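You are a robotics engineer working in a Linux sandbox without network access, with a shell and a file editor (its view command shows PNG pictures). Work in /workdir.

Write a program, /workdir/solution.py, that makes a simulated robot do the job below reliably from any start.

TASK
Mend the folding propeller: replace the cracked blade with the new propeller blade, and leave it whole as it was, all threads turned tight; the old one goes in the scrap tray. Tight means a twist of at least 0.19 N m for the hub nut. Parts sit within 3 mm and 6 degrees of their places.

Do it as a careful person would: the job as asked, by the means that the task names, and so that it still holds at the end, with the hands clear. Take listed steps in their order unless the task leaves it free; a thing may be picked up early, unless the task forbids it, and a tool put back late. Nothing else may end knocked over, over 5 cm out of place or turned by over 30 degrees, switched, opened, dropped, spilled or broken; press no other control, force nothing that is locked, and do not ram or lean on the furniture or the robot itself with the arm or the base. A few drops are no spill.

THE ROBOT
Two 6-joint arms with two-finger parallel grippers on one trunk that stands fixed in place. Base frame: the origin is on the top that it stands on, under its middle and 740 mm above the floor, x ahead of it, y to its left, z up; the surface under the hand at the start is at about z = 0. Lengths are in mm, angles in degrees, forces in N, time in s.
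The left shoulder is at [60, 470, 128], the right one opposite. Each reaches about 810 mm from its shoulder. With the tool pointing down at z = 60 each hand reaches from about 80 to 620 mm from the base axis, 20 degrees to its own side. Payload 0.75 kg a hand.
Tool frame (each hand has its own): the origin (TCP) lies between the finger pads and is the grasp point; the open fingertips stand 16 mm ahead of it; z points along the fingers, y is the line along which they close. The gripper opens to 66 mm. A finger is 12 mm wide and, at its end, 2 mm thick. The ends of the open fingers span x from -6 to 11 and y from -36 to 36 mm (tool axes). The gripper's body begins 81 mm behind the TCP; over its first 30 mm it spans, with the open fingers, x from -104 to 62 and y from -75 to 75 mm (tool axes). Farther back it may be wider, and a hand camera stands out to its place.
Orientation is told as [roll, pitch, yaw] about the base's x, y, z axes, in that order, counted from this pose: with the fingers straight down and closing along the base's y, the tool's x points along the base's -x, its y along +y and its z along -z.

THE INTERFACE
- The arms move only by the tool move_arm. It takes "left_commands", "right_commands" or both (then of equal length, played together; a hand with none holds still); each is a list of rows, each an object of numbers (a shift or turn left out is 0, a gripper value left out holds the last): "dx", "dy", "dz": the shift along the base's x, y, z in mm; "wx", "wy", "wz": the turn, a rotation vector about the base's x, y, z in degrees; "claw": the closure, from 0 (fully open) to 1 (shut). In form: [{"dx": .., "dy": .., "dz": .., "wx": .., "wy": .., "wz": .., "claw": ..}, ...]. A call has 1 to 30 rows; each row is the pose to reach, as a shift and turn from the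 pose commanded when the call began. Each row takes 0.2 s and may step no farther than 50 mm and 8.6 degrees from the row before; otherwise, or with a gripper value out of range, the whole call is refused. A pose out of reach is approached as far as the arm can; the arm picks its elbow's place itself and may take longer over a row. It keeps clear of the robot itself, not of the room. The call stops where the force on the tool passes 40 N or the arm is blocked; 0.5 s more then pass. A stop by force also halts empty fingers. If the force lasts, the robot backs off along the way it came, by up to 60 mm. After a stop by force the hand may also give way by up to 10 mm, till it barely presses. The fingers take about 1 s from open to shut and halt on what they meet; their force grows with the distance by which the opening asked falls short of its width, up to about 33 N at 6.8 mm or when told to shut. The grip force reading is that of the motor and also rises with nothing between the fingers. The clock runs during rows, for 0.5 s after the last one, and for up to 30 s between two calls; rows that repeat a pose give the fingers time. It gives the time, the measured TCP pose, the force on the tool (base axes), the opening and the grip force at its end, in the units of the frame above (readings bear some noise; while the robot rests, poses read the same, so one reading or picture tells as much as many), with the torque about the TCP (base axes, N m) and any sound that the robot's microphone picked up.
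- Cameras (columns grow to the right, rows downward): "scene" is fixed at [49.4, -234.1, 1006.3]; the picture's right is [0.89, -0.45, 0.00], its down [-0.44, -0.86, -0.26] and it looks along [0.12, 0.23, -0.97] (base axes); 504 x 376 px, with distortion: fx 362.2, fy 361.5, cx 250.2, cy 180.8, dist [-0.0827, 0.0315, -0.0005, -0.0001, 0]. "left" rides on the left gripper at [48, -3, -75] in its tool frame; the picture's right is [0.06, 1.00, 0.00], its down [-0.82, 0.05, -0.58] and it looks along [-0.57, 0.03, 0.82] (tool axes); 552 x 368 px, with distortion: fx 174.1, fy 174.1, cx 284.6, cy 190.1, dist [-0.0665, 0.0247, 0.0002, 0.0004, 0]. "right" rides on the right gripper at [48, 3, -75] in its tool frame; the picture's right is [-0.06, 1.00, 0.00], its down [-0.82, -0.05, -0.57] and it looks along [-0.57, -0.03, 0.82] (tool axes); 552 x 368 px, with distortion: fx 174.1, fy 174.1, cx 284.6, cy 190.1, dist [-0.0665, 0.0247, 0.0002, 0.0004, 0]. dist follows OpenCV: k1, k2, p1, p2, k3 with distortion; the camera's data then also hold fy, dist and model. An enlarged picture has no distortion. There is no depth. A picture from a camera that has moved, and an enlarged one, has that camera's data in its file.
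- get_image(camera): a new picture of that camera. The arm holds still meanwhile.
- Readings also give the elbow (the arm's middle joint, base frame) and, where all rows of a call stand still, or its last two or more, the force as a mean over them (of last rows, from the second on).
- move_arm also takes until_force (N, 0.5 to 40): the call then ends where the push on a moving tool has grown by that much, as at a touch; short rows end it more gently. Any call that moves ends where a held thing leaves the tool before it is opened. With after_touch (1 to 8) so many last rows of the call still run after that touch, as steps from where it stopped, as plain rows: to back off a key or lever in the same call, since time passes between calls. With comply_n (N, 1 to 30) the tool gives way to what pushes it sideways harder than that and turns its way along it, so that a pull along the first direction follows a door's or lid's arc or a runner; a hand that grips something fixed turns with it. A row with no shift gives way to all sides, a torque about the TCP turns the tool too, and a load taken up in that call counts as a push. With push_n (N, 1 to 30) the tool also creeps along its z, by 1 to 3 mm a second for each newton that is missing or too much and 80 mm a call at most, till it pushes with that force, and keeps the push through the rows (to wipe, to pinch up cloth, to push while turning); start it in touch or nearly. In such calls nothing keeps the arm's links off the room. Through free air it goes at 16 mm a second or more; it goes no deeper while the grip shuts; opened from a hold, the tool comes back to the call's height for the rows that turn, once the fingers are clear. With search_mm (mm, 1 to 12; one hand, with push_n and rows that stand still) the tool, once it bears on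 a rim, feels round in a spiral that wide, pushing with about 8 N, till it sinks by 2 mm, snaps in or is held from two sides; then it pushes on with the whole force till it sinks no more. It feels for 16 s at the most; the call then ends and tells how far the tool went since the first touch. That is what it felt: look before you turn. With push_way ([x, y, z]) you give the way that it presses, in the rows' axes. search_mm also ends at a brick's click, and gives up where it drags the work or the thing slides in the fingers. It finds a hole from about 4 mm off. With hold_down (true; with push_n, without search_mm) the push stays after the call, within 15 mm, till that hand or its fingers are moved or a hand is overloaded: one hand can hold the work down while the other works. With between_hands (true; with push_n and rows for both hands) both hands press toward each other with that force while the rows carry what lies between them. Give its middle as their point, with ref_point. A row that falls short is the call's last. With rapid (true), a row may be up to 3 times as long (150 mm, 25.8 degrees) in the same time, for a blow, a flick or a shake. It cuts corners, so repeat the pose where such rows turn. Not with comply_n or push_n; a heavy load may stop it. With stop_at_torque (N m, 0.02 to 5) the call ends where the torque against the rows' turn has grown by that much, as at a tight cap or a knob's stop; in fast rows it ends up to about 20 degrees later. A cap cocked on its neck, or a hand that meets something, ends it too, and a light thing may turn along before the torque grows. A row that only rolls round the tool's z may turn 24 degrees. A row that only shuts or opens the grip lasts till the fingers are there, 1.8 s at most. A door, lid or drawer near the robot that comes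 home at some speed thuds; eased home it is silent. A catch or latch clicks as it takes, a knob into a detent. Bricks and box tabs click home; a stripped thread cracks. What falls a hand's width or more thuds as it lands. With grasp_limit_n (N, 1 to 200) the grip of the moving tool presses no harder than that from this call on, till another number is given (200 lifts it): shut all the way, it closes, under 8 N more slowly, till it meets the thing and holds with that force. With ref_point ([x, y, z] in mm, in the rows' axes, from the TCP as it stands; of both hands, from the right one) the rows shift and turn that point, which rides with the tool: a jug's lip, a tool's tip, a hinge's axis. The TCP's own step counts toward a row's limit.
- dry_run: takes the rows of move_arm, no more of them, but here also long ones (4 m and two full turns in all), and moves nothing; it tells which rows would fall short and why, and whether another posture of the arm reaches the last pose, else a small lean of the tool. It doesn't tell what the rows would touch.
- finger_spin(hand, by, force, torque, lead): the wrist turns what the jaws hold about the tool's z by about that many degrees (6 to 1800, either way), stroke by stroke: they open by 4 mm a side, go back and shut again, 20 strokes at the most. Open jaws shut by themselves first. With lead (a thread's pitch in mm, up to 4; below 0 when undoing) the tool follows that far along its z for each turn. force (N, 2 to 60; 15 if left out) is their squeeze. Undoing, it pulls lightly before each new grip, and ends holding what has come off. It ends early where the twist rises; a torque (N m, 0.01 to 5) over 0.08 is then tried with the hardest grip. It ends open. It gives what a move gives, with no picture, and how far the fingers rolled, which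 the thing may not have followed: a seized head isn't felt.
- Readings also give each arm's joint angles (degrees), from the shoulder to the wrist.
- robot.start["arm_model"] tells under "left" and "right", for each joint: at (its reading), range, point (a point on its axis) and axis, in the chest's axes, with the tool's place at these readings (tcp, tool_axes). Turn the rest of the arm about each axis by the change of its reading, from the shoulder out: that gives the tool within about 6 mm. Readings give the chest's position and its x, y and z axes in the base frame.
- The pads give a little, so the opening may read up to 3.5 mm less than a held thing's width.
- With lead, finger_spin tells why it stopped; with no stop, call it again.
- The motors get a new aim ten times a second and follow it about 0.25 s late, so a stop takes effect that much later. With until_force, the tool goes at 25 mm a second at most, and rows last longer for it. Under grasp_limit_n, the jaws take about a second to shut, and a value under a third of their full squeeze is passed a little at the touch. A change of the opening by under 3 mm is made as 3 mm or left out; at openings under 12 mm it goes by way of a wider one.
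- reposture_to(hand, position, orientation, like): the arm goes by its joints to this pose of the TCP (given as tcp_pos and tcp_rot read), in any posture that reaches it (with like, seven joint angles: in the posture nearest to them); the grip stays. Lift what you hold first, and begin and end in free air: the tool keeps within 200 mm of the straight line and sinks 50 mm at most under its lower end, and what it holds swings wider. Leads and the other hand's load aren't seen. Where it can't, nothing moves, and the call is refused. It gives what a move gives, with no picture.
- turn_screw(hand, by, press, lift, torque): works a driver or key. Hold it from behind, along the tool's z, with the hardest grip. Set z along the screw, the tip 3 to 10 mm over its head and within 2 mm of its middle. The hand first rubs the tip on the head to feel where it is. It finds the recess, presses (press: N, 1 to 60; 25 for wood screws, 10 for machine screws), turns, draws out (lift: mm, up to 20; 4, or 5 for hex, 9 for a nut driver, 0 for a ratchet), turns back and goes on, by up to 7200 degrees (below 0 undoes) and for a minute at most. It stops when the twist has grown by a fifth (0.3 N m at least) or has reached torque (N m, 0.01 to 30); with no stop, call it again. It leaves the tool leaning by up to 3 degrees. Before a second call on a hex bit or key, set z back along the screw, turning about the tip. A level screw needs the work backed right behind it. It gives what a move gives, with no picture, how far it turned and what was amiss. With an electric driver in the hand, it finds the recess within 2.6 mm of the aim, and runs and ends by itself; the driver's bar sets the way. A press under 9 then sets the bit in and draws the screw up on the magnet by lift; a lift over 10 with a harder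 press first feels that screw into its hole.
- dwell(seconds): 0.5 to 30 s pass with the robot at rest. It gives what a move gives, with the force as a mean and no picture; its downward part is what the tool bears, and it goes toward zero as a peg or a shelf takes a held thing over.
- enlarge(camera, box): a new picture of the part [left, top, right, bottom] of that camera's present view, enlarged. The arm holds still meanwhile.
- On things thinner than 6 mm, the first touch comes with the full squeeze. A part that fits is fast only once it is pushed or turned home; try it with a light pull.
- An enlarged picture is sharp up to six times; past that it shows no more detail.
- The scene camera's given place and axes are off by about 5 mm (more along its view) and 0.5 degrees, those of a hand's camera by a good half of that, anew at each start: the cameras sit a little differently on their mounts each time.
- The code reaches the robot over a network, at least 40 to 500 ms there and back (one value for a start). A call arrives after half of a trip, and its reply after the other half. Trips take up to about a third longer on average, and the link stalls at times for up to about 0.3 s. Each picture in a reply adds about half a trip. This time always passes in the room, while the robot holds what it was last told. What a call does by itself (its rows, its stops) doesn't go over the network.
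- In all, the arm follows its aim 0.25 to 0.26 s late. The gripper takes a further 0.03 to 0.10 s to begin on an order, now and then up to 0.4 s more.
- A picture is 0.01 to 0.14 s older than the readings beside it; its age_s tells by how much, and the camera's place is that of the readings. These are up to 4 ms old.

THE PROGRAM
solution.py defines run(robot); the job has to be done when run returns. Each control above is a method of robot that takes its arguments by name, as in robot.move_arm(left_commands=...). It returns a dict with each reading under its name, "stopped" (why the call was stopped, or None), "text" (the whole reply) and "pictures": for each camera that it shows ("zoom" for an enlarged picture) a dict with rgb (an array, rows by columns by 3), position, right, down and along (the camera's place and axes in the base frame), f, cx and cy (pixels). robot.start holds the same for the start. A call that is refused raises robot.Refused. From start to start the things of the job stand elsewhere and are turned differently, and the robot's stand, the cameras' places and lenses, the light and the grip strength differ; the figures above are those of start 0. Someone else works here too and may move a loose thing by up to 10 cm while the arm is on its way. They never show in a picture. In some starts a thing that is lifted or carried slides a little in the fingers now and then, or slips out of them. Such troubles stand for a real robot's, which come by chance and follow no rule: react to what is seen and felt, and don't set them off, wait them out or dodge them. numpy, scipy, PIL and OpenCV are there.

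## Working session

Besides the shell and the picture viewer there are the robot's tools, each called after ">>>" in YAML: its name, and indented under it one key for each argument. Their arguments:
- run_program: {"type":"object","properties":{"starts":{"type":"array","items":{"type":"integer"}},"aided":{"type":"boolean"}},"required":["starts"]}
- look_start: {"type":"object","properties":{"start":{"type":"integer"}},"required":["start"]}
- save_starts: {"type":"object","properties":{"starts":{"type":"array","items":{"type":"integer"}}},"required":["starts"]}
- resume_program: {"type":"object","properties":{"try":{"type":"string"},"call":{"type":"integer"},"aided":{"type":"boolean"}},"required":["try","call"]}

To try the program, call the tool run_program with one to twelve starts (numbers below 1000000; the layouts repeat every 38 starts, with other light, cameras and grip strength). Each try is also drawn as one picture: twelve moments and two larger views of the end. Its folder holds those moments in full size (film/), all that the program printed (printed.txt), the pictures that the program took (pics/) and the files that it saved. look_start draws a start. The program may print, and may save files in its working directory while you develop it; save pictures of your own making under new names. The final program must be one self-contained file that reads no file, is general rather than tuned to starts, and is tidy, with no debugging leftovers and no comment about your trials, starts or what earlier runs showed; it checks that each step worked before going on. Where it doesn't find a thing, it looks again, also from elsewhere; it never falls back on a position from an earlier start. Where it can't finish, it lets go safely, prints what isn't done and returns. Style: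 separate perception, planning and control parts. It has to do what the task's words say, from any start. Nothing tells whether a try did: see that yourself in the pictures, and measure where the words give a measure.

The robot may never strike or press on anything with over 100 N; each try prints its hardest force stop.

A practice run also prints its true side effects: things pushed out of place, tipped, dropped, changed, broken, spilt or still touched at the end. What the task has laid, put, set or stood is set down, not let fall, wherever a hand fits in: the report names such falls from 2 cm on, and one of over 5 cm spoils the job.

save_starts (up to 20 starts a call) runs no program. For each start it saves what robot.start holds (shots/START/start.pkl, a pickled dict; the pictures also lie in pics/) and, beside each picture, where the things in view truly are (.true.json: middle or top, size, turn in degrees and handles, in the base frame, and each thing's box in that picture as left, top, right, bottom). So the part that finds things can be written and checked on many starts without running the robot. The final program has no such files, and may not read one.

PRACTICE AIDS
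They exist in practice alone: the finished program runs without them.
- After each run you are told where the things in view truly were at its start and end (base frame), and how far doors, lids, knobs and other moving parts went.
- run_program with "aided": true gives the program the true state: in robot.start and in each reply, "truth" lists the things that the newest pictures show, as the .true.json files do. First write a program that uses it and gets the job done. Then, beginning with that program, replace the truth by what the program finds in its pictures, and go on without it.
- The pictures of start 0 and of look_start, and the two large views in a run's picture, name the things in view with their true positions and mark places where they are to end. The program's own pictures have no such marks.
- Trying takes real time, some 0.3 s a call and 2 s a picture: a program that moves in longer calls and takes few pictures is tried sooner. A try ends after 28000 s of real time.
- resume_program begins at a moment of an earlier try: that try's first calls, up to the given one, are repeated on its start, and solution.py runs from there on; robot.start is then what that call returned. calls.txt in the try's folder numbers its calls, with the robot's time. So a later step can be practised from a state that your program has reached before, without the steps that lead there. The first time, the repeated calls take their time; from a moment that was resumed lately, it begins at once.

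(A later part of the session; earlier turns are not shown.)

>>> run_program:
  starts: [142,143,144,145,146,147,148,149,150,151,152,153]
  aided: true

```text
start 142: the program ran to its end; ended at 1437 s after 594 calls; force stops 3, the hardest at 51 N; side effects: blade worn is still touched; picture: runs/048_start142/film.png
truly, at the start (base frame, mm): propeller blade middle [263.0, 398.0, 28.0], turned -18.0 degrees; propeller blade middle [215.0, 203.0, 49.0], turned 90.0 degrees; clamp bar middle [215.0, 100.0, 57.0], turned -90.0 degrees; spinner middle [215.0, 100.0, 85.0], turned -90.0 degrees; cracked blade middle [215.0, -3.0, 49.0], turned -90.0 degrees; scrap tray top [195.0, -254.0, 4.0], turned -64.0 degrees; field case middle [570.0, -330.0, 38.0], turned -90.0 degrees; blade rest middle [261.0, 399.0, 12.0], turned -108.0 degrees; parts bin middle [550.0, 440.0, 30.0], turned -90.0 degrees; leaflet middle [403.0, 84.0, 133.0], turned -85.0 degrees; scrap tray middle [195.0, -254.0, 14.0], turned -64.0 degrees; parts bin middle [550.0, 610.0, 30.0], turned -90.0 degrees
truly, at the end (base frame, mm): propeller blade middle [263.0, 398.0, 28.0], turned -18.0 degrees; propeller blade middle [215.0, 203.0, 49.0], turned 90.0 degrees; clamp bar middle [65.0, 299.0, 5.0], turned -90.0 degrees; hub nut middle [124.0, 241.0, 8.0], turned -84.0 degrees; spinner middle [124.0, 160.0, 23.0], turned -90.0 degrees; cracked blade middle [283.0, -473.0, 300.0], turned -179.0 degrees; scrap tray top [195.0, -254.0, 4.0], turned -64.0 degrees; blade rest middle [261.0, 399.0, 12.0], turned -108.0 degrees; parts bin middle [550.0, 440.0, 30.0], turned -90.0 degrees; field case middle [570.0, -330.0, 38.0], turned -90.0 degrees; scrap tray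 middle [195.0, -254.0, 14.0], turned -64.0 degrees; leaflet middle [403.0, 84.0, 133.0], turned -85.0 degrees
drops [('cracked blade', 1, 'carry', 0.32), ('new blade', 1, 'carry', 0.66)]
Could not put the cracked blade in the scrap tray: the held thing left the tool.
Could not put the cracked blade in the scrap tray: the right arm did not get there: stopped in row 4 (right hand): the force on the tool passed its limit at 50 N (the readings are from after the stop); the commanded pose is now the measured one.
Could not put the cracked blade in the scrap tray: the right arm did not get there: stopped in row 5 (right hand): the force on the tool passed its limit at 51 N (the readings are from after the stop); the commanded pose is now the measured one.
Could not put the cracked blade in the scrap tray: the right arm did not get there: stopped in row 4 (right hand): the force on the tool passed its limit at 49 N (the readings are from after the stop); the commanded pose is now the measured one.
Could not put the cracked blade in the scrap tray: the cracked blade is not seen in the fingers.
Could not put the cracked blade in the scrap tray: the cracked blade is not seen in the fingers.
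Could not put the cracked blade in the scrap tray: the cracked blade is not seen in the fingers.
Could not let go: the cracked blade is not seen in the fingers.
Could not let go: the cracked blade is not seen in the fingers.
Could not let go: the cracked blade is not seen in the fingers.
Could not let go: the cracked blade is not seen in the fingers.
Could not let go: the cracked blade is not seen in the fingers.
Could not let go: the cracked blade is not seen in the fingers.
Could not let go: the cracked blade is not seen in the fingers.
Not done: put the cracked blade in the scrap tray; fit the new blade; keep the good blade in its place; fit the clamp bar; start the hub nut; turn the hub nut tight; press the spinner on.

start 143: the program ran to its end; ended at 1087 s after 618 calls; force stops 3, the hardest at 50 N; side effects: none; picture: runs/048_start143/film.png
truly, at the start (base frame, mm): propeller blade middle [146.0, 313.0, 28.0], turned 16.0 degrees; propeller blade middle [165.0, 153.0, 49.0], turned 90.0 degrees; clamp bar middle [165.0, 50.0, 57.0], turned -90.0 degrees; spinner middle [165.0, 50.0, 85.0], turned -90.0 degrees; cracked blade middle [165.0, -53.0, 49.0], turned -90.0 degrees; scrap tray top [245.0, -279.0, 4.0], turned -115.0 degrees; parts bin middle [500.0, 390.0, 30.0], turned -90.0 degrees; leaflet middle [514.0, 61.0, 133.0], turned -79.0 degrees; scrap tray middle [245.0, -279.0, 14.0], turned -115.0 degrees; parts bin middle [500.0, 560.0, 30.0], turned -90.0 degrees; blade rest middle [145.0, 313.0, 12.0], turned -74.0 degrees; field case middle [520.0, -380.0, 38.0], turned -90.0 degrees
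truly, at the end (base frame, mm): propeller blade middle [165.0, -53.0, 49.0], turned -90.0 degrees; propeller blade middle [186.0, 149.0, 55.0], turned 74.0 degrees; clamp bar middle [166.0, 50.0, 58.0], turned -90.0 degrees; spinner middle [165.0, 50.0, 86.0], turned -90.0 degrees; cracked blade middle [248.0, -278.0, 8.0], turned -25.0 degrees; scrap tray top [245.0, -279.0, 4.0], turned -115.0 degrees; parts bin middle [500.0, 390.0, 30.0], turned -90.0 degrees; field case middle [520.0, -380.0, 38.0], turned -90.0 degrees; parts bin middle [500.0, 560.0, 30.0], turned -90.0 degrees; scrap tray middle [245.0, -279.0, 14.0], turned -115.0 degrees; blade rest middle [146.0, 318.0, 12.0], turned -77.0 degrees
drops [('new blade', 1, 'carry', 0.32), ('clamp bar', 1, 'carry', 0.98)]
Could not take the clamp bar off: the held thing left the tool.
Could not fit the new blade: the held thing left the tool.
Could not fit the new blade: the new blade is not in the fingers.
Could not fit the new blade: the left arm did not get there: stopped in row 4 (left hand): the force on the tool passed its limit at 40 N (the readings are from after the stop); the commanded pose is now the measured one.
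Could not fit the new blade: the left arm did not get there: stopped in row 11 (left hand): the force on the tool passed its limit at 50 N (the readings are from after the stop); the commanded pose is now the measured one.
Looking further: the left arm did not get there: stopped in row 5 (left hand): the force on the tool passed its limit at 45 N (the readings are from after the stop); the commanded pose is now the measured one.
The propeller is mended.

start 144: the program ran to its end; ended at 689 s after 589 calls; force stops 0; side effects: none; picture: runs/048_start144/film.png
truly, at the start (base frame, mm): propeller blade middle [135.0, 251.0, 28.0], turned -5.0 degrees; propeller blade middle [165.0, 103.0, 49.0], turned 90.0 degrees; clamp bar middle [165.0, 0.0, 57.0], turned -90.0 degrees; spinner middle [165.0, 0.0, 85.0], turned -90.0 degrees; cracked blade middle [165.0, -103.0, 49.0], turned -90.0 degrees; scrap tray top [185.0, -233.0, 4.0], turned -71.0 degrees; leaflet middle [460.0, -9.0, 133.0], turned -91.0 degrees; scrap tray middle [185.0, -233.0, 14.0], turned -71.0 degrees; blade rest middle [133.0, 251.0, 12.0], turned -95.0 degrees; parts bin middle [500.0, 340.0, 30.0], turned -90.0 degrees
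truly, at the end (base frame, mm): propeller blade middle [165.0, -103.0, 49.0], turned -90.0 degrees; propeller blade middle [165.0, 103.0, 49.0], turned 90.0 degrees; clamp bar middle [166.0, 0.0, 57.0], turned -90.0 degrees; spinner middle [165.0, 0.0, 85.0], turned -90.0 degrees; cracked blade middle [181.0, -233.0, 8.0], turned -162.0 degrees; scrap tray top [185.0, -233.0, 4.0], turned -71.0 degrees; parts bin middle [500.0, 510.0, 30.0], turned -90.0 degrees; field case middle [520.0, -430.0, 38.0], turned -90.0 degrees; parts bin middle [500.0, 340.0, 30.0], turned -90.0 degrees; scrap tray middle [185.0, -233.0, 14.0], turned -71.0 degrees; blade rest middle [133.0, 251.0, 12.0], turned -95.0 degrees
drops [('new blade', 1, 'carry', 0.38), ('clamp bar', 2, 'carry', 0.38)]
Could not fit the new blade: the held thing left the tool.
Could not fit the clamp bar: the held thing left the tool.
The propeller is mended.

start 145: the program ran to its end; ended at 680 s after 524 calls; force stops 0; side effects: none; picture: runs/048_start145/film.png
truly, at the start (base frame, mm): propeller blade middle [300.0, 375.0, 28.0], turned -26.0 degrees; propeller blade middle [215.0, 153.0, 49.0], turned 90.0 degrees; clamp bar middle [215.0, 50.0, 57.0], turned -90.0 degrees; spinner middle [215.0, 50.0, 85.0], turned -90.0 degrees; cracked blade middle [215.0, -53.0, 49.0], turned -90.0 degrees; scrap tray top [249.0, -296.0, 4.0], turned -98.0 degrees; leaflet middle [427.0, 45.0, 133.0], turned -86.0 degrees; parts bin middle [550.0, 390.0, 30.0], turned -90.0 degrees; blade rest middle [298.0, 375.0, 12.0], turned -116.0 degrees; scrap tray middle [249.0, -296.0, 14.0], turned -98.0 degrees; parts bin middle [550.0, 560.0, 30.0], turned -90.0 degrees; field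 case middle [570.0, -380.0, 38.0], turned -90.0 degrees; copper link middle [-20.0, -150.0, 8.0], turned -90.0 degrees
truly, at the end (base frame, mm): propeller blade middle [215.0, -53.0, 49.0], turned -90.0 degrees; propeller blade middle [215.0, 153.0, 49.0], turned 90.0 degrees; clamp bar middle [216.0, 50.0, 57.0], turned -90.0 degrees; spinner middle [215.0, 50.0, 85.0], turned -90.0 degrees; cracked blade middle [255.0, -291.0, 8.0], turned -7.0 degrees; scrap tray top [249.0, -296.0, 4.0], turned -98.0 degrees; blade rest middle [298.0, 375.0, 12.0], turned -116.0 degrees; scrap tray middle [249.0, -296.0, 14.0], turned -98.0 degrees; field case middle [570.0, -380.0, 38.0], turned -90.0 degrees; parts bin middle [550.0, 390.0, 30.0], turned -90.0 degrees; parts bin middle [550.0, 560.0, 30.0], turned -90.0 degrees
drops [('cracked blade', 1, 'carry', 0.9), ('clamp bar', 2, 'carry', 0.23)]
Could not put the cracked blade in the scrap tray: the held thing left the tool.
Could not fit the clamp bar: the held thing left the tool.
The propeller is mended.

start 146: the program ran to its end; ended at 675 s after 549 calls; force stops 0; side effects: none; picture: runs/048_start146/film.png
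truly, at the start (base frame, mm): propeller blade middle [277.0, 405.0, 28.0], turned 14.0 degrees; propeller blade middle [215.0, 203.0, 49.0], turned 90.0 degrees; clamp bar middle [215.0, 100.0, 57.0], turned -90.0 degrees; spinner middle [215.0, 100.0, 85.0], turned -90.0 degrees; cracked blade middle [215.0, -3.0, 49.0], turned -90.0 degrees; scrap tray top [196.0, -214.0, 4.0], turned -118.0 degrees; blade rest middle [275.0, 405.0, 12.0], turned -76.0 degrees; field case middle [570.0, -330.0, 38.0], turned -90.0 degrees; leaflet middle [525.0, 127.0, 133.0], turned -92.0 degrees; parts bin middle [550.0, 440.0, 30.0], turned -90.0 degrees; scrap tray middle [196.0, -214.0, 14.0], turned -118.0 degrees; parts bin middle [550.0, 610.0, 30.0], turned -90.0 degrees
truly, at the end (base frame, mm): propeller blade middle [215.0, -3.0, 49.0], turned -90.0 degrees; propeller blade middle [215.0, 203.0, 49.0], turned 90.0 degrees; clamp bar middle [215.0, 100.0, 57.0], turned -91.0 degrees; spinner middle [215.0, 100.0, 85.0], turned -90.0 degrees; cracked blade middle [195.0, -213.0, 8.0], turned -28.0 degrees; scrap tray top [196.0, -213.0, 4.0], turned -118.0 degrees; blade rest middle [275.0, 405.0, 12.0], turned -76.0 degrees; parts bin middle [550.0, 440.0, 30.0], turned -90.0 degrees; parts bin middle [550.0, 610.0, 30.0], turned -90.0 degrees; field case middle [570.0, -330.0, 38.0], turned -90.0 degrees; scrap tray middle [196.0, -213.0, 14.0], turned -118.0 degrees; leaflet middle [525.0, 127.0, 133.0], turned -92.0 degrees
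drops [('clamp bar', 2, 'carry', 0.3), ('new blade', 1, 'carry', 0.99)]
Could not fit the new blade: the held thing left the tool.
Could not fit the clamp bar: the held thing left the tool.
The propeller is mended.

start 147: the program ran to its end; ended at 800 s after 521 calls; force stops 0; side effects: none; picture: runs/048_start147/film.png
truly, at the start (base frame, mm): propeller blade middle [197.0, 270.0, 28.0], turned 34.0 degrees; propeller blade middle [215.0, 53.0, 49.0], turned 90.0 degrees; clamp bar middle [215.0, -50.0, 57.0], turned -90.0 degrees; spinner middle [215.0, -50.0, 85.0], turned -90.0 degrees; cracked blade middle [215.0, -153.0, 49.0], turned -90.0 degrees; scrap tray top [272.0, -392.0, 4.0], turned -120.0 degrees; leaflet middle [460.0, -38.0, 133.0], turned -88.0 degrees; scrap tray middle [272.0, -392.0, 14.0], turned -120.0 degrees; blade rest middle [195.0, 269.0, 12.0], turned -56.0 degrees; field case middle [570.0, -480.0, 38.0], turned -90.0 degrees; parts bin middle [550.0, 290.0, 30.0], turned -90.0 degrees
truly, at the end (base frame, mm): propeller blade middle [215.0, -153.0, 49.0], turned -90.0 degrees; propeller blade middle [215.0, 53.0, 49.0], turned 90.0 degrees; clamp bar middle [216.0, -50.0, 57.0], turned -90.0 degrees; hub nut middle [215.0, -50.0, 69.0], turned 118.0 degrees; spinner middle [215.0, -50.0, 85.0], turned -118.0 degrees; cracked blade middle [274.0, -387.0, 8.0], turned 149.0 degrees; scrap tray top [272.0, -392.0, 4.0], turned -120.0 degrees; scrap tray middle [272.0, -392.0, 14.0], turned -120.0 degrees; field case middle [570.0, -480.0, 38.0], turned -90.0 degrees; parts bin middle [550.0, 460.0, 30.0], turned -90.0 degrees; blade rest middle [195.0, 269.0, 12.0], turned -56.0 degrees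; parts bin middle [550.0, 290.0, 30.0], turned -90.0 degrees
drops [('clamp bar', 2, 'carry', 0.71), ('clamp bar', 1, 'carry', 0.3)]
Could not take the clamp bar off: the held thing left the tool.
Could not take the clamp bar off: the held thing left the tool.
The propeller is mended.

start 148: the program ran to its end; ended at 511 s after 306 calls; force stops 0; side effects: blade worn is still touched; picture: runs/048_start148/film.png
truly, at the start (base frame, mm): propeller blade middle [241.0, 245.0, 28.0], turned -23.0 degrees; propeller blade middle [215.0, 53.0, 49.0], turned 90.0 degrees; clamp bar middle [215.0, -50.0, 57.0], turned -90.0 degrees; spinner middle [215.0, -50.0, 85.0], turned -90.0 degrees; cracked blade middle [215.0, -153.0, 49.0], turned -90.0 degrees; scrap tray top [297.0, -372.0, 4.0], turned -82.0 degrees; scrap tray middle [297.0, -372.0, 14.0], turned -82.0 degrees; leaflet middle [545.0, -57.0, 133.0], turned -80.0 degrees; blade rest middle [240.0, 245.0, 12.0], turned -113.0 degrees; field case middle [570.0, -480.0, 38.0], turned -90.0 degrees; copper link middle [-20.0, -250.0, 8.0], turned -90.0 degrees; parts bin middle [550.0, 290.0, 30.0], turned -90.0 degrees
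truly, at the end (base frame, mm): propeller blade middle [241.0, 245.0, 28.0], turned -23.0 degrees; propeller blade middle [215.0, 53.0, 49.0], turned 90.0 degrees; clamp bar middle [312.0, -189.0, 5.0], turned -90.0 degrees; hub nut middle [125.0, -127.0, 8.0], turned 27.0 degrees; spinner middle [308.0, -89.0, 23.0], turned -90.0 degrees; cracked blade middle [271.0, -464.0, 271.0], turned 179.0 degrees; scrap tray top [335.0, -493.0, 4.0], turned -91.0 degrees; blade rest middle [240.0, 245.0, 12.0], turned -113.0 degrees; scrap tray middle [335.0, -493.0, 14.0], turned -91.0 degrees; field case middle [570.0, -480.0, 38.0], turned -90.0 degrees; parts bin middle [550.0, 460.0, 30.0], turned -90.0 degrees; parts bin middle [550.0, 290.0, 30.0], turned -90.0 degrees
drops [('clamp bar', 1, 'carry', 0.96), ('cracked blade', 1, 'carry', 0.68)]
Could not take the clamp bar off: the held thing left the tool.
Could not put the cracked blade in the scrap tray: the held thing left the tool.
Could not put the cracked blade in the scrap tray: the cracked blade is not seen in the tray.
Could not put the cracked blade in the scrap tray: the scrap tray is not to be seen.
Traceback (most recent call last):
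  File "solution.py", line 2076, in run
    try: _run(robot)
         ~~~~^^^^^^^
  File "solution.py", line 2012, in run
    Job(robot).run()
    ~~~~~~~~~~~~~~^^
  File "solution.py", line 2002, in run
    while steps and self.attempt(*steps[0]):
                    ~~~~~~~~~~~~^^^^^^^^^^^
  File "solution.py", line 1981, in attempt
    step()
    ~~~~^^
  File "solution.py", line 1929, in scrap
    hand = self.take(part, tray_places(bench.tray))
                           ~~~~~~~~~~~^^^^^^^^^^^^
  File "solution.py", line 1310, in tray_places
    return [tray @ flat_pose(TRAY_FLOOR * Z, yaw) @ pose(-BLADE_MIDDLE * X) for yaw in (0, 180)]
            ~~~~~^~~~~~~~~~~~~~~~~~~~~~~~~~~~~~~~
ValueError: matmul: Input operand 0 does not have enough dimensions (has 0, gufunc core with signature (n?,k),(k,m?)->(n?,m?) requires 1)

start 149: the program ran to its end; ended at 585 s after 346 calls; force stops 0; side effects: none; picture: runs/048_start149/film.png
truly, at the start (base frame, mm): propeller blade middle [277.0, 416.0, 28.0], turned 8.0 degrees; propeller blade middle [215.0, 203.0, 49.0], turned 90.0 degrees; clamp bar middle [215.0, 100.0, 57.0], turned -90.0 degrees; spinner middle [215.0, 100.0, 85.0], turned -90.0 degrees; cracked blade middle [215.0, -3.0, 49.0], turned -90.0 degrees; scrap tray top [313.0, -246.0, 4.0], turned -110.0 degrees; blade rest middle [275.0, 416.0, 12.0], turned -82.0 degrees; leaflet middle [560.0, 94.0, 133.0], turned -102.0 degrees; scrap tray middle [313.0, -246.0, 14.0], turned -110.0 degrees; parts bin middle [550.0, 440.0, 30.0], turned -90.0 degrees; copper link middle [-20.0, -100.0, 8.0], turned -90.0 degrees; parts bin middle [550.0, 610.0, 30.0], turned -90.0 degrees
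truly, at the end (base frame, mm): propeller blade middle [277.0, 416.0, 28.0], turned 8.0 degrees; propeller blade middle [215.0, 203.0, 49.0], turned 90.0 degrees; clamp bar middle [304.0, 217.0, 5.0], turned -90.0 degrees; hub nut middle [125.0, 141.0, 8.0], turned 75.0 degrees; spinner middle [303.0, 117.0, 23.0], turned -90.0 degrees; cracked blade middle [122.0, -210.0, 4.0], turned -95.0 degrees; scrap tray top [313.0, -246.0, 4.0], turned -110.0 degrees; blade rest middle [275.0, 416.0, 12.0], turned -82.0 degrees; scrap tray middle [313.0, -246.0, 14.0], turned -110.0 degrees; parts bin middle [550.0, 440.0, 30.0], turned -90.0 degrees; field case middle [570.0, -330.0, 38.0], turned -90.0 degrees; parts bin middle [550.0, 610.0, 30.0], turned -90.0 degrees
drops [('cracked blade', 1, 'carry', 0.29), ('new blade', 1, 'carry', 0.83)]
Could not put the cracked blade in the scrap tray: the held thing left the tool.
Could not put the cracked blade in the scrap tray: the cracked blade is not seen in the fingers.
Could not put the cracked blade in the scrap tray: the cracked blade is not seen in the fingers.
Could not put the cracked blade in the scrap tray: the cracked blade is not seen in the fingers.
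Could not put the cracked blade in the scrap tray: the cracked blade is not seen in the fingers.
Could not put the cracked blade in the scrap tray: the cracked blade is not seen in the fingers.
Could not put the cracked blade in the scrap tray: the cracked blade is not seen in the fingers.
Not done: put the cracked blade in the scrap tray; fit the new blade; keep the good blade in its place; fit the clamp bar; start the hub nut; turn the hub nut tight; press the spinner on.

start 150: the program ran to its end; ended at 876 s after 515 calls; force stops 0; side effects: none; picture: runs/048_start150/film.png
truly, at the start (base frame, mm): propeller blade middle [279.0, 344.0, 28.0], turned -37.0 degrees; propeller blade middle [215.0, 153.0, 49.0], turned 90.0 degrees; clamp bar middle [215.0, 50.0, 57.0], turned -90.0 degrees; spinner middle [215.0, 50.0, 85.0], turned -90.0 degrees; cracked blade middle [215.0, -53.0, 49.0], turned -90.0 degrees; scrap tray top [188.0, -273.0, 4.0], turned -94.0 degrees; leaflet middle [571.0, 92.0, 133.0], turned -90.0 degrees; blade rest middle [278.0, 345.0, 12.0], turned -127.0 degrees; scrap tray middle [188.0, -273.0, 14.0], turned -94.0 degrees; field case middle [570.0, -380.0, 38.0], turned -90.0 degrees; parts bin middle [550.0, 390.0, 30.0], turned -90.0 degrees
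truly, at the end (base frame, mm): propeller blade middle [215.0, -53.0, 49.0], turned -90.0 degrees; propeller blade middle [215.0, 153.0, 49.0], turned 90.0 degrees; clamp bar middle [215.0, 50.0, 57.0], turned -90.0 degrees; spinner middle [215.0, 50.0, 85.0], turned -90.0 degrees; cracked blade middle [188.0, -275.0, 8.0], turned 176.0 degrees; scrap tray top [188.0, -273.0, 4.0], turned -94.0 degrees; blade rest middle [278.0, 345.0, 12.0], turned -127.0 degrees; parts bin middle [550.0, 390.0, 30.0], turned -90.0 degrees; parts bin middle [550.0, 560.0, 30.0], turned -90.0 degrees; field case middle [570.0, -380.0, 38.0], turned -90.0 degrees; scrap tray middle [188.0, -273.0, 14.0], turned -94.0 degrees
drops [('clamp bar', 1, 'carry', 0.07), ('new blade', 1, 'carry', 0.29)]
Could not take the clamp bar off: the held thing left the tool.
Could not fit the new blade: the held thing left the tool.
The propeller is mended.

start 151: the program ran to its end; ended at 757 s after 524 calls; force stops 0; side effects: none; picture: runs/048_start151/film.png
truly, at the start (base frame, mm): propeller blade middle [250.0, 349.0, 28.0], turned 16.0 degrees; propeller blade middle [215.0, 153.0, 49.0], turned 90.0 degrees; clamp bar middle [215.0, 50.0, 57.0], turned -90.0 degrees; spinner middle [215.0, 50.0, 85.0], turned -90.0 degrees; cracked blade middle [215.0, -53.0, 49.0], turned -90.0 degrees; scrap tray top [308.0, -267.0, 4.0], turned -98.0 degrees; blade rest middle [248.0, 348.0, 12.0], turned -74.0 degrees; leaflet middle [508.0, 74.0, 133.0], turned -88.0 degrees; scrap tray middle [308.0, -267.0, 14.0], turned -98.0 degrees; parts bin middle [550.0, 390.0, 30.0], turned -90.0 degrees; copper link middle [-20.0, -150.0, 8.0], turned -90.0 degrees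; parts bin middle [550.0, 560.0, 30.0], turned -90.0 degrees
truly, at the end (base frame, mm): propeller blade middle [215.0, -53.0, 49.0], turned -90.0 degrees; propeller blade middle [215.0, 153.0, 49.0], turned 90.0 degrees; clamp bar middle [215.0, 50.0, 57.0], turned -90.0 degrees; spinner middle [215.0, 50.0, 85.0], turned -67.0 degrees; cracked blade middle [313.0, -262.0, 8.0], turned -8.0 degrees; scrap tray top [308.0, -267.0, 4.0], turned -98.0 degrees; blade rest middle [248.0, 348.0, 12.0], turned -74.0 degrees; scrap tray middle [308.0, -267.0, 14.0], turned -98.0 degrees; parts bin middle [550.0, 560.0, 30.0], turned -90.0 degrees; parts bin middle [550.0, 390.0, 30.0], turned -90.0 degrees; field case middle [570.0, -380.0, 38.0], turned -90.0 degrees
drops [('new blade', 1, 'carry', 0.73), ('clamp bar', 2, 'carry', 0.12)]
Could not fit the new blade: the held thing left the tool.
Could not fit the clamp bar: the held thing left the tool.
The propeller is mended.

start 152: the program ran to its end; ended at 904 s after 548 calls; force stops 0; side effects: none; picture: runs/048_start152/film.png
truly, at the start (base frame, mm): propeller blade middle [175.0, 293.0, 28.0], turned 37.0 degrees; propeller blade middle [215.0, 53.0, 49.0], turned 90.0 degrees; clamp bar middle [215.0, -50.0, 57.0], turned -90.0 degrees; spinner middle [215.0, -50.0, 85.0], turned -90.0 degrees; cracked blade middle [215.0, -153.0, 49.0], turned -90.0 degrees; scrap tray top [170.0, -275.0, 4.0], turned -95.0 degrees; leaflet middle [545.0, -91.0, 133.0], turned -92.0 degrees; scrap tray middle [170.0, -275.0, 14.0], turned -95.0 degrees; blade rest middle [173.0, 292.0, 12.0], turned -53.0 degrees; parts bin middle [550.0, 290.0, 30.0], turned -90.0 degrees; field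 case middle [570.0, -480.0, 38.0], turned -90.0 degrees
truly, at the end (base frame, mm): propeller blade middle [215.0, -153.0, 49.0], turned -90.0 degrees; propeller blade middle [215.0, 53.0, 49.0], turned 90.0 degrees; clamp bar middle [215.0, -50.0, 57.0], turned -91.0 degrees; hub nut middle [215.0, -50.0, 69.0], turned -179.0 degrees; spinner middle [215.0, -50.0, 85.0], turned -104.0 degrees; cracked blade middle [170.0, -275.0, 8.0], turned 174.0 degrees; scrap tray top [170.0, -275.0, 4.0], turned -95.0 degrees; field case middle [570.0, -480.0, 38.0], turned -90.0 degrees; parts bin middle [550.0, 460.0, 30.0], turned -90.0 degrees; blade rest middle [173.0, 292.0, 12.0], turned -53.0 degrees; scrap tray middle [170.0, -275.0, 14.0], turned -95.0 degrees; parts bin middle [550.0, 290.0, 30.0], turned -90.0 degrees
drops [('clamp bar', 2, 'carry', 0.5), ('clamp bar', 1, 'carry', 0.8)]
Could not take the clamp bar off: the held thing left the tool.
Could not take the clamp bar off: the held thing left the tool.
The propeller is mended.

start 153: the program ran to its end; ended at 700 s after 501 calls; force stops 0; side effects: none; picture: runs/048_start153/film.png
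truly, at the start (base frame, mm): propeller blade middle [172.0, 288.0, 28.0], turned 32.0 degrees; propeller blade middle [165.0, 103.0, 49.0], turned 90.0 degrees; clamp bar middle [165.0, 0.0, 57.0], turned -90.0 degrees; spinner middle [165.0, 0.0, 85.0], turned -90.0 degrees; cracked blade middle [165.0, -103.0, 49.0], turned -90.0 degrees; scrap tray top [130.0, -250.0, 4.0], turned -111.0 degrees; leaflet middle [482.0, -15.0, 133.0], turned -94.0 degrees; blade rest middle [170.0, 288.0, 12.0], turned -58.0 degrees; scrap tray middle [130.0, -250.0, 14.0], turned -111.0 degrees; parts bin middle [500.0, 340.0, 30.0], turned -90.0 degrees
truly, at the end (base frame, mm): propeller blade middle [165.0, -103.0, 49.0], turned -90.0 degrees; propeller blade middle [165.0, 103.0, 49.0], turned 90.0 degrees; clamp bar middle [165.0, 0.0, 57.0], turned -90.0 degrees; spinner middle [165.0, 0.0, 85.0], turned -91.0 degrees; cracked blade middle [136.0, -246.0, 6.0], turned -21.0 degrees; scrap tray top [130.0, -251.0, 4.0], turned -111.0 degrees; field case middle [520.0, -430.0, 38.0], turned -90.0 degrees; parts bin middle [500.0, 510.0, 30.0], turned -90.0 degrees; parts bin middle [500.0, 340.0, 30.0], turned -90.0 degrees; blade rest middle [170.0, 288.0, 12.0], turned -58.0 degrees; scrap tray middle [130.0, -251.0, 14.0], turned -111.0 degrees
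drops [('clamp bar', 1, 'carry', 0.71), ('cracked blade', 1, 'carry', 0.66)]
Could not take the clamp bar off: the held thing left the tool.
Could not put the cracked blade in the scrap tray: the held thing left the tool.
The propeller is mended.
```

```bash
cd /workdir; ls; wc -l dev/p*.py; cat b.sh f.sh show.sh; cat dev/drop2.py
```

```text
__pycache__
b.sh
dev
f.sh
mont.py
old
pics
runs
shots
show.sh
solution.py
start0
summ.py
  113 dev/p0_geom.py
  309 dev/p1_vision.py
  117 dev/p2_shapes.py
  206 dev/p3_find.py
  286 dev/p4_arm.py
  279 dev/p5_plan.py
  462 dev/p6_skills.py
  240 dev/p7_job.py
   10 dev/pic.py
 2022 total
#!/bin/bash
cd /workdir/dev; cat p0_geom.py p1_vision.py p2_shapes.py p3_find.py p4_arm.py p5_plan.py p6_skills.py p7_job.py dbg.py "$@" > ../solution.py; python3 -m py_compile ../solution.py
#!/bin/bash
# final build: no debugging lines
cd /workdir/dev; cat p0_geom.py p1_vision.py p2_shapes.py p3_find.py p4_arm.py p5_plan.py p6_skills.py p7_job.py | grep -v '#DBG' | python3 -c "
import sys,re
s=sys.stdin.read(); s=re.sub(r'\n{4,}','\n\n\n',s); s=re.sub(r'(?<=[^\n])\n\n(# ={70,}\n# [A-Z])',r'\n\n\n\1',s); open('${1:-/workdir/solution.py}','w').write(s.rstrip()+'\n')"
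python3 -m py_compile ${1:-/workdir/solution.py}
#!/bin/bash
# show.sh run from-pattern
sed -n "/$2/,\$p" /workdir/runs/$1/log.txt | grep -v '   fit' | grep -v 'truth \(clamp\|hub\|spinner\|cracked\|scrap\|parts\|field\|leaflet\|blade rest\|copper\)' | grep -v ', 49.0\] ' | cut -c1-190
# dev hook: random drops of the bar and the blades
_D=[]; _HELD={}; _MODE=[None]
_close,_lift,_travel,_move=Hand.close_on,Hand.lift_off,Hand.travel,Arm.move
def close_on(s,part):
    _close(s,part); _HELD[part.name]=_HELD.get(part.name,0)+1
def _due(s,mode):
    for d in _D:
        if s.load and d[0]==s.load.name and _HELD.get(d[0])==d[1] and d[2]==mode: return d
def _drop(s,d):
    _D.remove(d); log('DROP',d,six(s.load_pose)); w=s.load.width
    s.open_to(w+7); s.shut(); s.anchor(); raise Trouble('the held thing left the tool')
def lift_off(s):
    _MODE[0]='lift'
    try: _lift(s)
    finally: _MODE[0]=None
def travel(s,*a,**k):
    _MODE[0]='carry'
    try: _travel(s,*a,**k)
    finally: _MODE[0]=None
def move(s,*goals,**k):
    d=_due(s,_MODE[0])
    if not d: return _move(s,*goals,**k)
    L=line_through([s.pose,*goals],5,6); n=max(1,int(d[3]*(len(L)-1)))
    _move(s,*L[1:n+1][::-1][::4][::-1],**k); _drop(s,d)
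Hand.close_on,Hand.lift_off,Hand.travel,Hand.move=close_on,lift_off,travel,move
_run2=run
def run(robot):
    p=(pickle.load(open(f'/workdir/runs/{REPLAY[0]}/rec.pkl','rb'))[0][2] if REPLAY else robot.start)['pictures']['scene']['position']
    g=np.random.default_rng(int(abs(p[0]*7919+p[1]*104729+p[2]*13)*10))
    C=[('clamp bar',1),('cracked blade',1),('new blade',1),('clamp bar',2)]
    for k in g.choice(4,2,replace=False,p=[0.2,0.2,0.35,0.25]):
        _D.append((*C[k],'lift' if k<2 and g.random()<0.25 else 'carry',round(g.uniform(0.05,1),2)))
    log('drops',_D); print('drops',_D); _run2(robot)
```

```bash
cd /workdir; cat dev/p0*.py dev/p1*.py
```

```text
"""Mends the folding propeller.

The spinner, the hub nut and the clamp bar are taken off and set aside, the cracked blade is laid in the scrap
tray, the new blade goes on its pin, and the hub is built up again with the nut turned tight.

Perception fits the things' outlines to the pictures; the stand serves as the landmark by which each hand learns
where it truly is. Planning chooses hands, grips, ways and places. Control moves the arms, and checks each step by
sight and by feel. A step that fails is tried again from a fresh look.
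"""

import copy
from collections import namedtuple
from itertools import product

import cv2
import numpy as np
from scipy.spatial.transform import Rotation

# ============================================================================
# Geometry. A pose is a 4 x 4 matrix; lengths are in mm, angles in degrees.
# ============================================================================

X, Y, Z = np.eye(3)
FINGERS_DOWN = np.diag([-1.0, 1.0, -1.0])


def turn(vector):
    return Rotation.from_rotvec(np.asarray(vector, float), degrees=True).as_matrix()


def turn_vector(rotation):
    return Rotation.from_matrix(rotation).as_rotvec(degrees=True)


def pose(place=(0, 0, 0), rotation=None):
    out = np.eye(4)
    out[:3, 3] = place
    if rotation is not None:
        out[:3, :3] = rotation
    return out


def flat_pose(place, yaw=0.0):
    return pose(place, turn(yaw * Z))


def tool_pose(place, yaw=0.0):
    """The tool with its fingers straight down."""
    return pose(place, turn(yaw * Z) @ FINGERS_DOWN)


def inverse(p):
    return pose(-p[:3, :3].T @ p[:3, 3], p[:3, :3].T)


def carry(p, points):
    return np.asarray(points, float) @ p[:3, :3].T + p[:3, 3]


def shifted(p, shift):
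    return pose(p[:3, 3] + shift, p[:3, :3])


def gap(goal, now):
    """Shift and turn that take one pose to the other, as six numbers."""
    return np.r_[goal[:3, 3] - now[:3, 3], turn_vector(goal[:3, :3] @ now[:3, :3].T)]


def stepped(p, step):
    return pose(p[:3, 3] + step[:3], turn(step[3:]) @ p[:3, :3])


def at_height(p, z):
    return shifted(p, (z - p[2, 3]) * Z)


def on_table(p):
    return flat_pose((p[0, 3], p[1, 3], 0), yaw_of(p))


def line_through(poses, shift, angle):
    """Poses on straight lines through the given ones, no more than this shift and this angle apart."""
    line = [poses[0]]
    for last, goal in zip(poses, poses[1:]):
        step = gap(goal, last)
        count = int(np.ceil(max(norm(step[:3]) / shift, norm(step[3:]) / angle, 1e-6)))
        line += [stepped(last, step * k / count) for k in range(1, count + 1)]
    return line


def norm(vector):
    return float(np.linalg.norm(vector))


def unit(vectors):
    return vectors / np.maximum(np.linalg.norm(vectors, axis=-1, keepdims=True), 1e-9)


def wrap(angle, period=360.0):
    return (angle + period / 2) % period - period / 2


def bearing(vector):
    return float(np.degrees(np.arctan2(vector[1], vector[0])))


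def yaw_of(p):
    return bearing(p[:3, 0])


def tilt_of(p):
    return float(np.degrees(np.arccos(np.clip(p[2, 2], -1, 1))))


# ============================================================================
# Perception: pictures, colours, and fitting a shape's outline to a picture
# ============================================================================

TABLE_COLOUR = np.array([122.0, 152.0, 132.0])


def ramp(value, low, high):
    return np.clip((value - low) / (high - low), 0, 1)


def chroma(rgb):
    logs = np.log(rgb + 6.0)
    return logs[..., 0] - logs[..., 1], logs[..., 2] - logs[..., 1]


def colours(rgb):
    """How well each pixel matches each of the job's materials, from 0 to 1."""
    red, blue = chroma(rgb)
    light = rgb.max(-1)
    green = -red - blue
    bluish = ramp(blue - red, 0.45, 0.9) * ramp(blue, 0.05, 0.2)
    warm = ramp(-blue, 0.15, 0.3) * ramp(light, 60, 90)
    return {
        "table": ramp(green, 0.14, 0.24) * ramp(-red, 0.02, 0.1) * ramp(blue, 0.06, -0.02)
        * ramp(-blue, 0.5, 0.35) * ramp(light, 35, 55),
        "orange": warm * ramp(red, 0.28, 0.45) * ramp(red + blue, 0.55, 0.35),
        "wood": warm * ramp(red, 0.02, 0.1) * ramp(red, 0.45, 0.3) * ramp(-blue, 1.0, 0.75),
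        "red": ramp(red, 0.45, 0.65) * ramp(red + blue, 0.35, 0.55) * ramp(light, 35, 55),
        "blue": bluish,
        "pale": ramp(np.hypot(red, blue), 0.3, 0.17) * ramp(green, 0.24, 0.14) * ramp(light, 75, 105),
        "dark": ramp(light, 100, 75) * (1 - bluish),
        "light": ramp(light, 85, 110),
    }


def camera_gain(picture):
    """The gains that take a camera's cast and exposure out, by the table top: the greenest large area in view."""
    few = cv2.blur(np.asarray(picture["rgb"], np.float32), (4, 4))[::4, ::4].reshape(-1, 3)
    red, blue = chroma(few)
    green = np.where((np.abs(red - blue) < 0.6) & (few[:, 1] > 50), -red - blue, -1)
    return TABLE_COLOUR / np.median(few[np.abs(green - np.percentile(green, 92)) < 0.06], 0)


def balanced(rgb):
    """The picture with what is left of cast and shade taken out, where enough of the table top is in it."""
    rgb = rgb.astype(np.float32)
    few = rgb[::4, ::4].reshape(-1, 3)
    red, blue = chroma(few)
    top = (red < -0.1) & (red > -0.45) & (blue < -0.03) & (blue > -0.35) & (few[:, 1] > 70)
    if top.mean() < 0.03:
        return rgb
    gain = TABLE_COLOUR / np.median(few[top], 0)
    return rgb * (gain * np.clip(gain[1], 0.6, 1.4) / gain[1]).astype(np.float32)


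class View:
    """One picture and its camera. 'camera' is the best known pose of that camera."""

    def __init__(self, picture, gain):
        axes = np.column_stack([picture["right"], picture["down"], picture["along"]])
        self.camera = pose(picture["position"], Rotation.from_matrix(axes).as_matrix())
        self.focal = np.array([picture["f"], picture.get("fy", picture["f"])], float)
        self.centre = np.array([picture["cx"], picture["cy"]], float)
        self.dist = np.array(picture.get("dist", np.zeros(5)), float)
        self.image = cv2.GaussianBlur(balanced(np.asarray(picture["rgb"]) * gain), (0, 0), 0.6)
        self.size = np.array(self.image.shape[1::-1])
        self.hidden = np.zeros(self.image.shape[:2], np.uint8)

    def pixels(self, points):
        local = carry(inverse(self.camera), points)
        xy = local[..., :2] / np.maximum(local[..., 2:], 1.0)
        x, y = xy[..., 0], xy[..., 1]
        r2 = np.minimum(x * x + y * y, 4.0)
        k1, k2, p1, p2, k3 = self.dist
        radial = 1 + r2 * (k1 + r2 * (k2 + r2 * k3))
        bent = np.stack([x * radial + 2 * p1 * x * y + p2 * (r2 + 2 * x * x),
                         y * radial + p1 * (r2 + 2 * y * y) + 2 * p2 * x * y], -1)
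        return bent * self.focal + self.centre

    def lookup(self, layer, pixels):
        flat = np.clip(pixels.reshape(-1, pixels.shape[-2], 2), -9, 9999).astype(np.float32)
        found = cv2.remap(layer, flat, None, cv2.INTER_LINEAR, borderMode=cv2.BORDER_REPLICATE)
        return found.reshape(pixels.shape[:-1] + layer.shape[2:])

    def shows(self, pixels):
        inside = np.all((pixels > 1) & (pixels < self.size - 2), -1)
        return inside & (self.lookup(self.hidden, pixels) == 0)

    def hide(self, pixels, margin=0):
        """Marks the convex patch round these pixels as covered by something nearer."""
        patch = cv2.convexHull(np.clip(pixels, -9999, 9999).round().astype(np.int32))
        cv2.fillConvexPoly(self.hidden, patch, 255)
        if margin:
            cv2.polylines(self.hidden, [patch], True, 255, int(2 * margin) + 1)

    def within(self, frame):
        """This view with its camera told in another frame."""
        view = copy.copy(self)
        view.camera = inverse(frame) @ self.camera
        return view

    def without(self, points, margin=2.0):
        """This view with a convex body, and some millimetres round it, left out."""
        view = copy.copy(self)
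        view.hidden = self.hidden.copy()
        view.hide(view.pixels(points), margin * view.scale(points.mean(0)))
        return view

    def scale(self, point):
        """Pixels to a millimetre at this point."""
        return self.focal[0] / max(carry(inverse(self.camera), point)[2], 40.0)


def ring(radius, z, centre=(0, 0), count=40):
    angle = np.arange(count) * 2 * np.pi / count
    return np.c_[centre[0] + radius * np.cos(angle), centre[1] + radius * np.sin(angle), np.full(count, z)]


def lathe(profile, centre=(0, 0)):
    return np.vstack([ring(radius, z, centre) for radius, z in profile])


def slab(length, width, heights, corner=0.0):
    arc = np.linspace(0, np.pi / 2, 6 if corner else 1)
    return np.array([(sx * (length / 2 - corner) + corner * np.cos(t),
                      sy * (width / 2 - corner) + corner * np.sin(t), z)
                     for k, (sx, sy) in enumerate([(1, 1), (-1, 1), (-1, -1), (1, -1)])
                     for t in arc + k * np.pi / 2 for z in heights])


class Contour:
    """A line that parts one material (on its inner side) from others."""

    def __init__(self, vertices, inside, outside, step, keep=None, weight=1.0):
        self.vertices = np.asarray(vertices, float)
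        self.inside, self.outside = inside.split(), outside.split()
        self.step, self.keep, self.weight = step, keep, weight
        self.place = pose()

    def at(self, place, weight=1.0):
        moved = copy.copy(self)
        moved.place, moved.weight = place @ self.place, self.weight * weight
        return moved

    def line(self, eye):
        return self.vertices

    def outline(self, eye):
        """Evenly spread points of the line as seen from eye, and its direction at each."""
        line = self.line(carry(inverse(self.place), eye))
        legs = np.diff(line, axis=0)
        ends = np.r_[0, np.cumsum(np.linalg.norm(legs, axis=1))]
        marks = np.arange(self.step / 2, ends[-1], self.step)
        leg = np.searchsorted(ends, marks, "right") - 1
        ways = unit(legs)[leg]
        points = line[leg] + ways * (marks - ends[leg])[:, None]
        kept = self.keep(points) if self.keep else slice(None)
        return carry(self.place, points[kept]), ways[kept] @ self.place[:3, :3].T


class Solid(Contour):
    """The silhouette of a convex body."""

    def line(self, eye):
        rays = unit(self.vertices - eye)
        ahead = unit(rays.mean(0))
        for _ in range(40):
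            widest = rays[np.argmin(rays @ ahead)]
            if widest @ ahead > 0.2:
                break
            ahead = unit(ahead + 0.2 * widest)
        side = unit(np.cross(ahead, X if abs(ahead[0]) < 0.8 else Y))
        flat = np.c_[rays @ side, rays @ np.cross(ahead, side)] / np.maximum(rays @ ahead, 0.01)[:, None]
        loop = cv2.convexHull((flat * 1000).astype(np.float32), returnPoints=False)[:, 0]
        return self.vertices[np.r_[loop, loop[0]]]


class Loft(Contour):
    """The silhouette of a long body, given as cross-sections along its x."""

    def line(self, eye):
        rays, (dy, dz) = self.vertices - eye, -eye[1:]
        angle = np.arctan2(dy * rays[..., 2] - dz * rays[..., 1], dy * rays[..., 1] + dz * rays[..., 2])
        k = np.arange(len(rays))
        return np.vstack([self.vertices[k, angle.argmax(1)], self.vertices[k, angle.argmin(1)][::-1]])


def find_edges(view, contour, place, reach):
    """Looks across a contour, up to reach pixels to either side, for its change of material.

    Gives the contour's points in view, the pixels of the edges found, their normals and their weights."""
    points, ways = contour.outline(carry(inverse(place), view.camera[:3, 3]))
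    at = view.pixels(carry(place, points))
    seen = view.shows(at) if len(at) else []
    if not np.any(seen):
        return np.zeros((0, 3)), np.zeros((0, 2)), np.zeros((0, 2)), np.zeros(0)
    points, at = points[seen], at[seen]
    way = unit(view.pixels(carry(place, points + 0.1 * ways[seen])) - at)
    normal = np.c_[way[:, 1], -way[:, 0]]
    steps = np.arange(-2 * round(reach) - 8, 2 * round(reach) + 9) / 2
    spots = at[:, None] + steps[None, :, None] * normal[:, None]
    rgb = sum(view.lookup(view.image, spots + k * way[:, None]) for k in (-0.8, 0, 0.8)) / 3
    kinds, shown = colours(rgb), view.shows(spots)
    inner = np.max([kinds[k] for k in contour.inside], 0) * shown
    outer = np.max([kinds[k] for k in contour.outside], 0) * shown * (1 - inner)
    slope = np.linalg.norm(np.gradient(rgb, axis=1), axis=-1)
    middle = np.arange(8, len(steps) - 8)
    fits = (inner[:, middle - 3] + inner[:, middle - 5]) * (outer[:, middle + 3] + outer[:, middle + 5]) / 4
    best = (fits * slope[:, middle] * np.exp(-0.5 * (steps[middle] / reach) ** 2)).argmax(1)
    window = middle[best][:, None] + np.arange(-3, 4)
    peak = np.take_along_axis(slope, window, 1)
    sharp = peak[:, 3] / np.maximum(peak.max(1), 1e-6)
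    weight = ramp(fits[np.arange(len(at)), best], 0.25, 0.6) * ramp(peak[:, 3], 1.5, 4) * ramp(sharp, 0.5, 0.8)
    peak = np.maximum(peak - 0.5 * peak.max(1, keepdims=True), 0) + 1e-9
    offset = (peak * steps[window]).sum(1) / peak.sum(1)
    return points, at + offset[:, None] * normal, normal, weight


Fit = namedtuple("Fit", "pose support count doubt")


def fit(views, shape, guess, spread, reach=6.0, start=None):
    """The pose near guess at which the shape's contours lie on the edges in the views.

    spread: how far the guess may be off, in three shifts and three turns. reach: how far to look, in mm, at first
    from the pose start. The result also tells the share and number of points that met an edge, and the doubt
    left in the pose."""
    spread = np.asarray(spread, float)
    step = np.zeros(6) if start is None else gap(start, guess)
    for stage in (1.0, 0.7, 0.45, 0.25, 0.1, 0.0, 0.0):
        place, edges = stepped(guess, step), []
        for view in views:
            width = float(np.clip(reach * stage * view.scale(place[:3, 3]), 2.0, 30.0))
            found = [find_edges(view, contour, place, width) for contour in shape]
            trust = np.concatenate([np.full(len(f[0]), c.weight) for c, f in zip(shape, found)])
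            noise = max(0.3 + view.focal[0] / 3000, width / 6)
            edges.append((view, noise, trust, *map(np.concatenate, zip(*found))))
        weight = np.concatenate([e[-1] for e in edges])
        trust = np.concatenate([e[2] for e in edges])

        def misses(trial):
            moved = stepped(guess, trial)
            return np.concatenate([((view.pixels(carry(moved, points)) - spots) * normals).sum(1) / noise
                                   for view, noise, _, points, spots, normals, _ in edges])

        for _ in range(4):
            miss = misses(step)
            slopes = np.array([(misses(step + 0.01 * axis) - miss) / 0.01 for axis in np.eye(6)]).T
            share = 0.25 * weight * trust / (1 + miss ** 2)
            stiffness = slopes.T @ (slopes * share[:, None]) + np.diag(spread ** -2.0)
            step = step - np.linalg.solve(stiffness, slopes.T @ (share * miss) + step / spread ** 2)
    met = int(np.sum((weight > 0.3) & (np.abs(misses(step)) < 2.5)))
    return Fit(stepped(guess, step), met / max(len(weight), 1), met, np.sqrt(np.diag(np.linalg.inv(stiffness))))


def top_view(view, z, middle, radius, cell):
    """The colours on the level z round a point as maps (rows along x), and the cells' places."""
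    offsets = np.arange(-round(radius / cell), round(radius / cell) + 1) * cell
    xs, ys = np.meshgrid(middle[0] + offsets, middle[1] + offsets, indexing="ij")
    points = np.stack([xs, ys, np.full_like(xs, z)], -1)
    spots = view.pixels(points)
    local = carry(inverse(view.camera), points)
    shown = view.shows(spots) & (local[..., 2] > 0.45 * np.linalg.norm(local, axis=-1))
    maps = {k: v * shown for k, v in colours(view.lookup(view.image, spots)).items()}
    return {**maps, "shown": shown}, points


def stencils(outlines, yaws, half, cell):
    """A footprint drawn on a map's grid, once for each yaw."""
    for yaw in yaws:
        inside = np.zeros((2 * half + 1,) * 2, np.uint8)
        for outline in outlines:
            corners = carry(flat_pose((0, 0, 0), yaw), outline)[:, 1::-1] / cell + half
            cv2.fillPoly(inside, [np.round(corners * 16).astype(np.int32)], 1, shift=4)
        yield inside


def search(view, material, ground, outlines, z, middle, radius, yaws, cell=2.5, allowed=None):
    """The three best level poses, with their scores, at which a footprint is of a material and has ground round it.

    A part of the footprint may be out of view or behind something dark, such as an arm. allowed(points) tells
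    where the thing can be."""
    half = int(max(np.linalg.norm(o[:, :2], axis=1).max() for o in outlines) / cell) + 6
    maps, points = top_view(view, z, middle, radius + half * cell, cell)
    paint, floor = (np.max([maps[k] for k in kinds.split()], 0) for kinds in (material, ground))
    clear = np.max([maps["shown"] - maps["dark"], paint, floor], 0)

    def share(layer, patch):
        patch = (patch / patch.sum()).astype(np.float32)
        met, seen = (cv2.matchTemplate(m.astype(np.float32), patch, cv2.TM_CCORR) for m in (layer, clear))
        return met / (0.3 + 0.7 * np.maximum(seen, 0.4))

    scores = np.array([share(paint, inside) * share(floor, cv2.dilate(inside, disc(5)) - cv2.dilate(inside, disc(2)))
                       for inside in stencils(outlines, yaws, half, cell)])
    if allowed:
        scores *= allowed(points[half:-half, half:-half])
    found = []
    for _ in range(3):
        k, row, column = np.unravel_index(scores.argmax(), scores.shape)
        found.append((float(scores[k, row, column]), flat_pose(points[row + half, column + half], yaws[k])))
        near = max(half // 3, 4)
        scores[:, max(row - near, 0):row + near + 1, max(column - near, 0):column + near + 1] = -1
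    return found


def disc(radius):
    return cv2.getStructuringElement(cv2.MORPH_ELLIPSE, (2 * radius + 1,) * 2)
```

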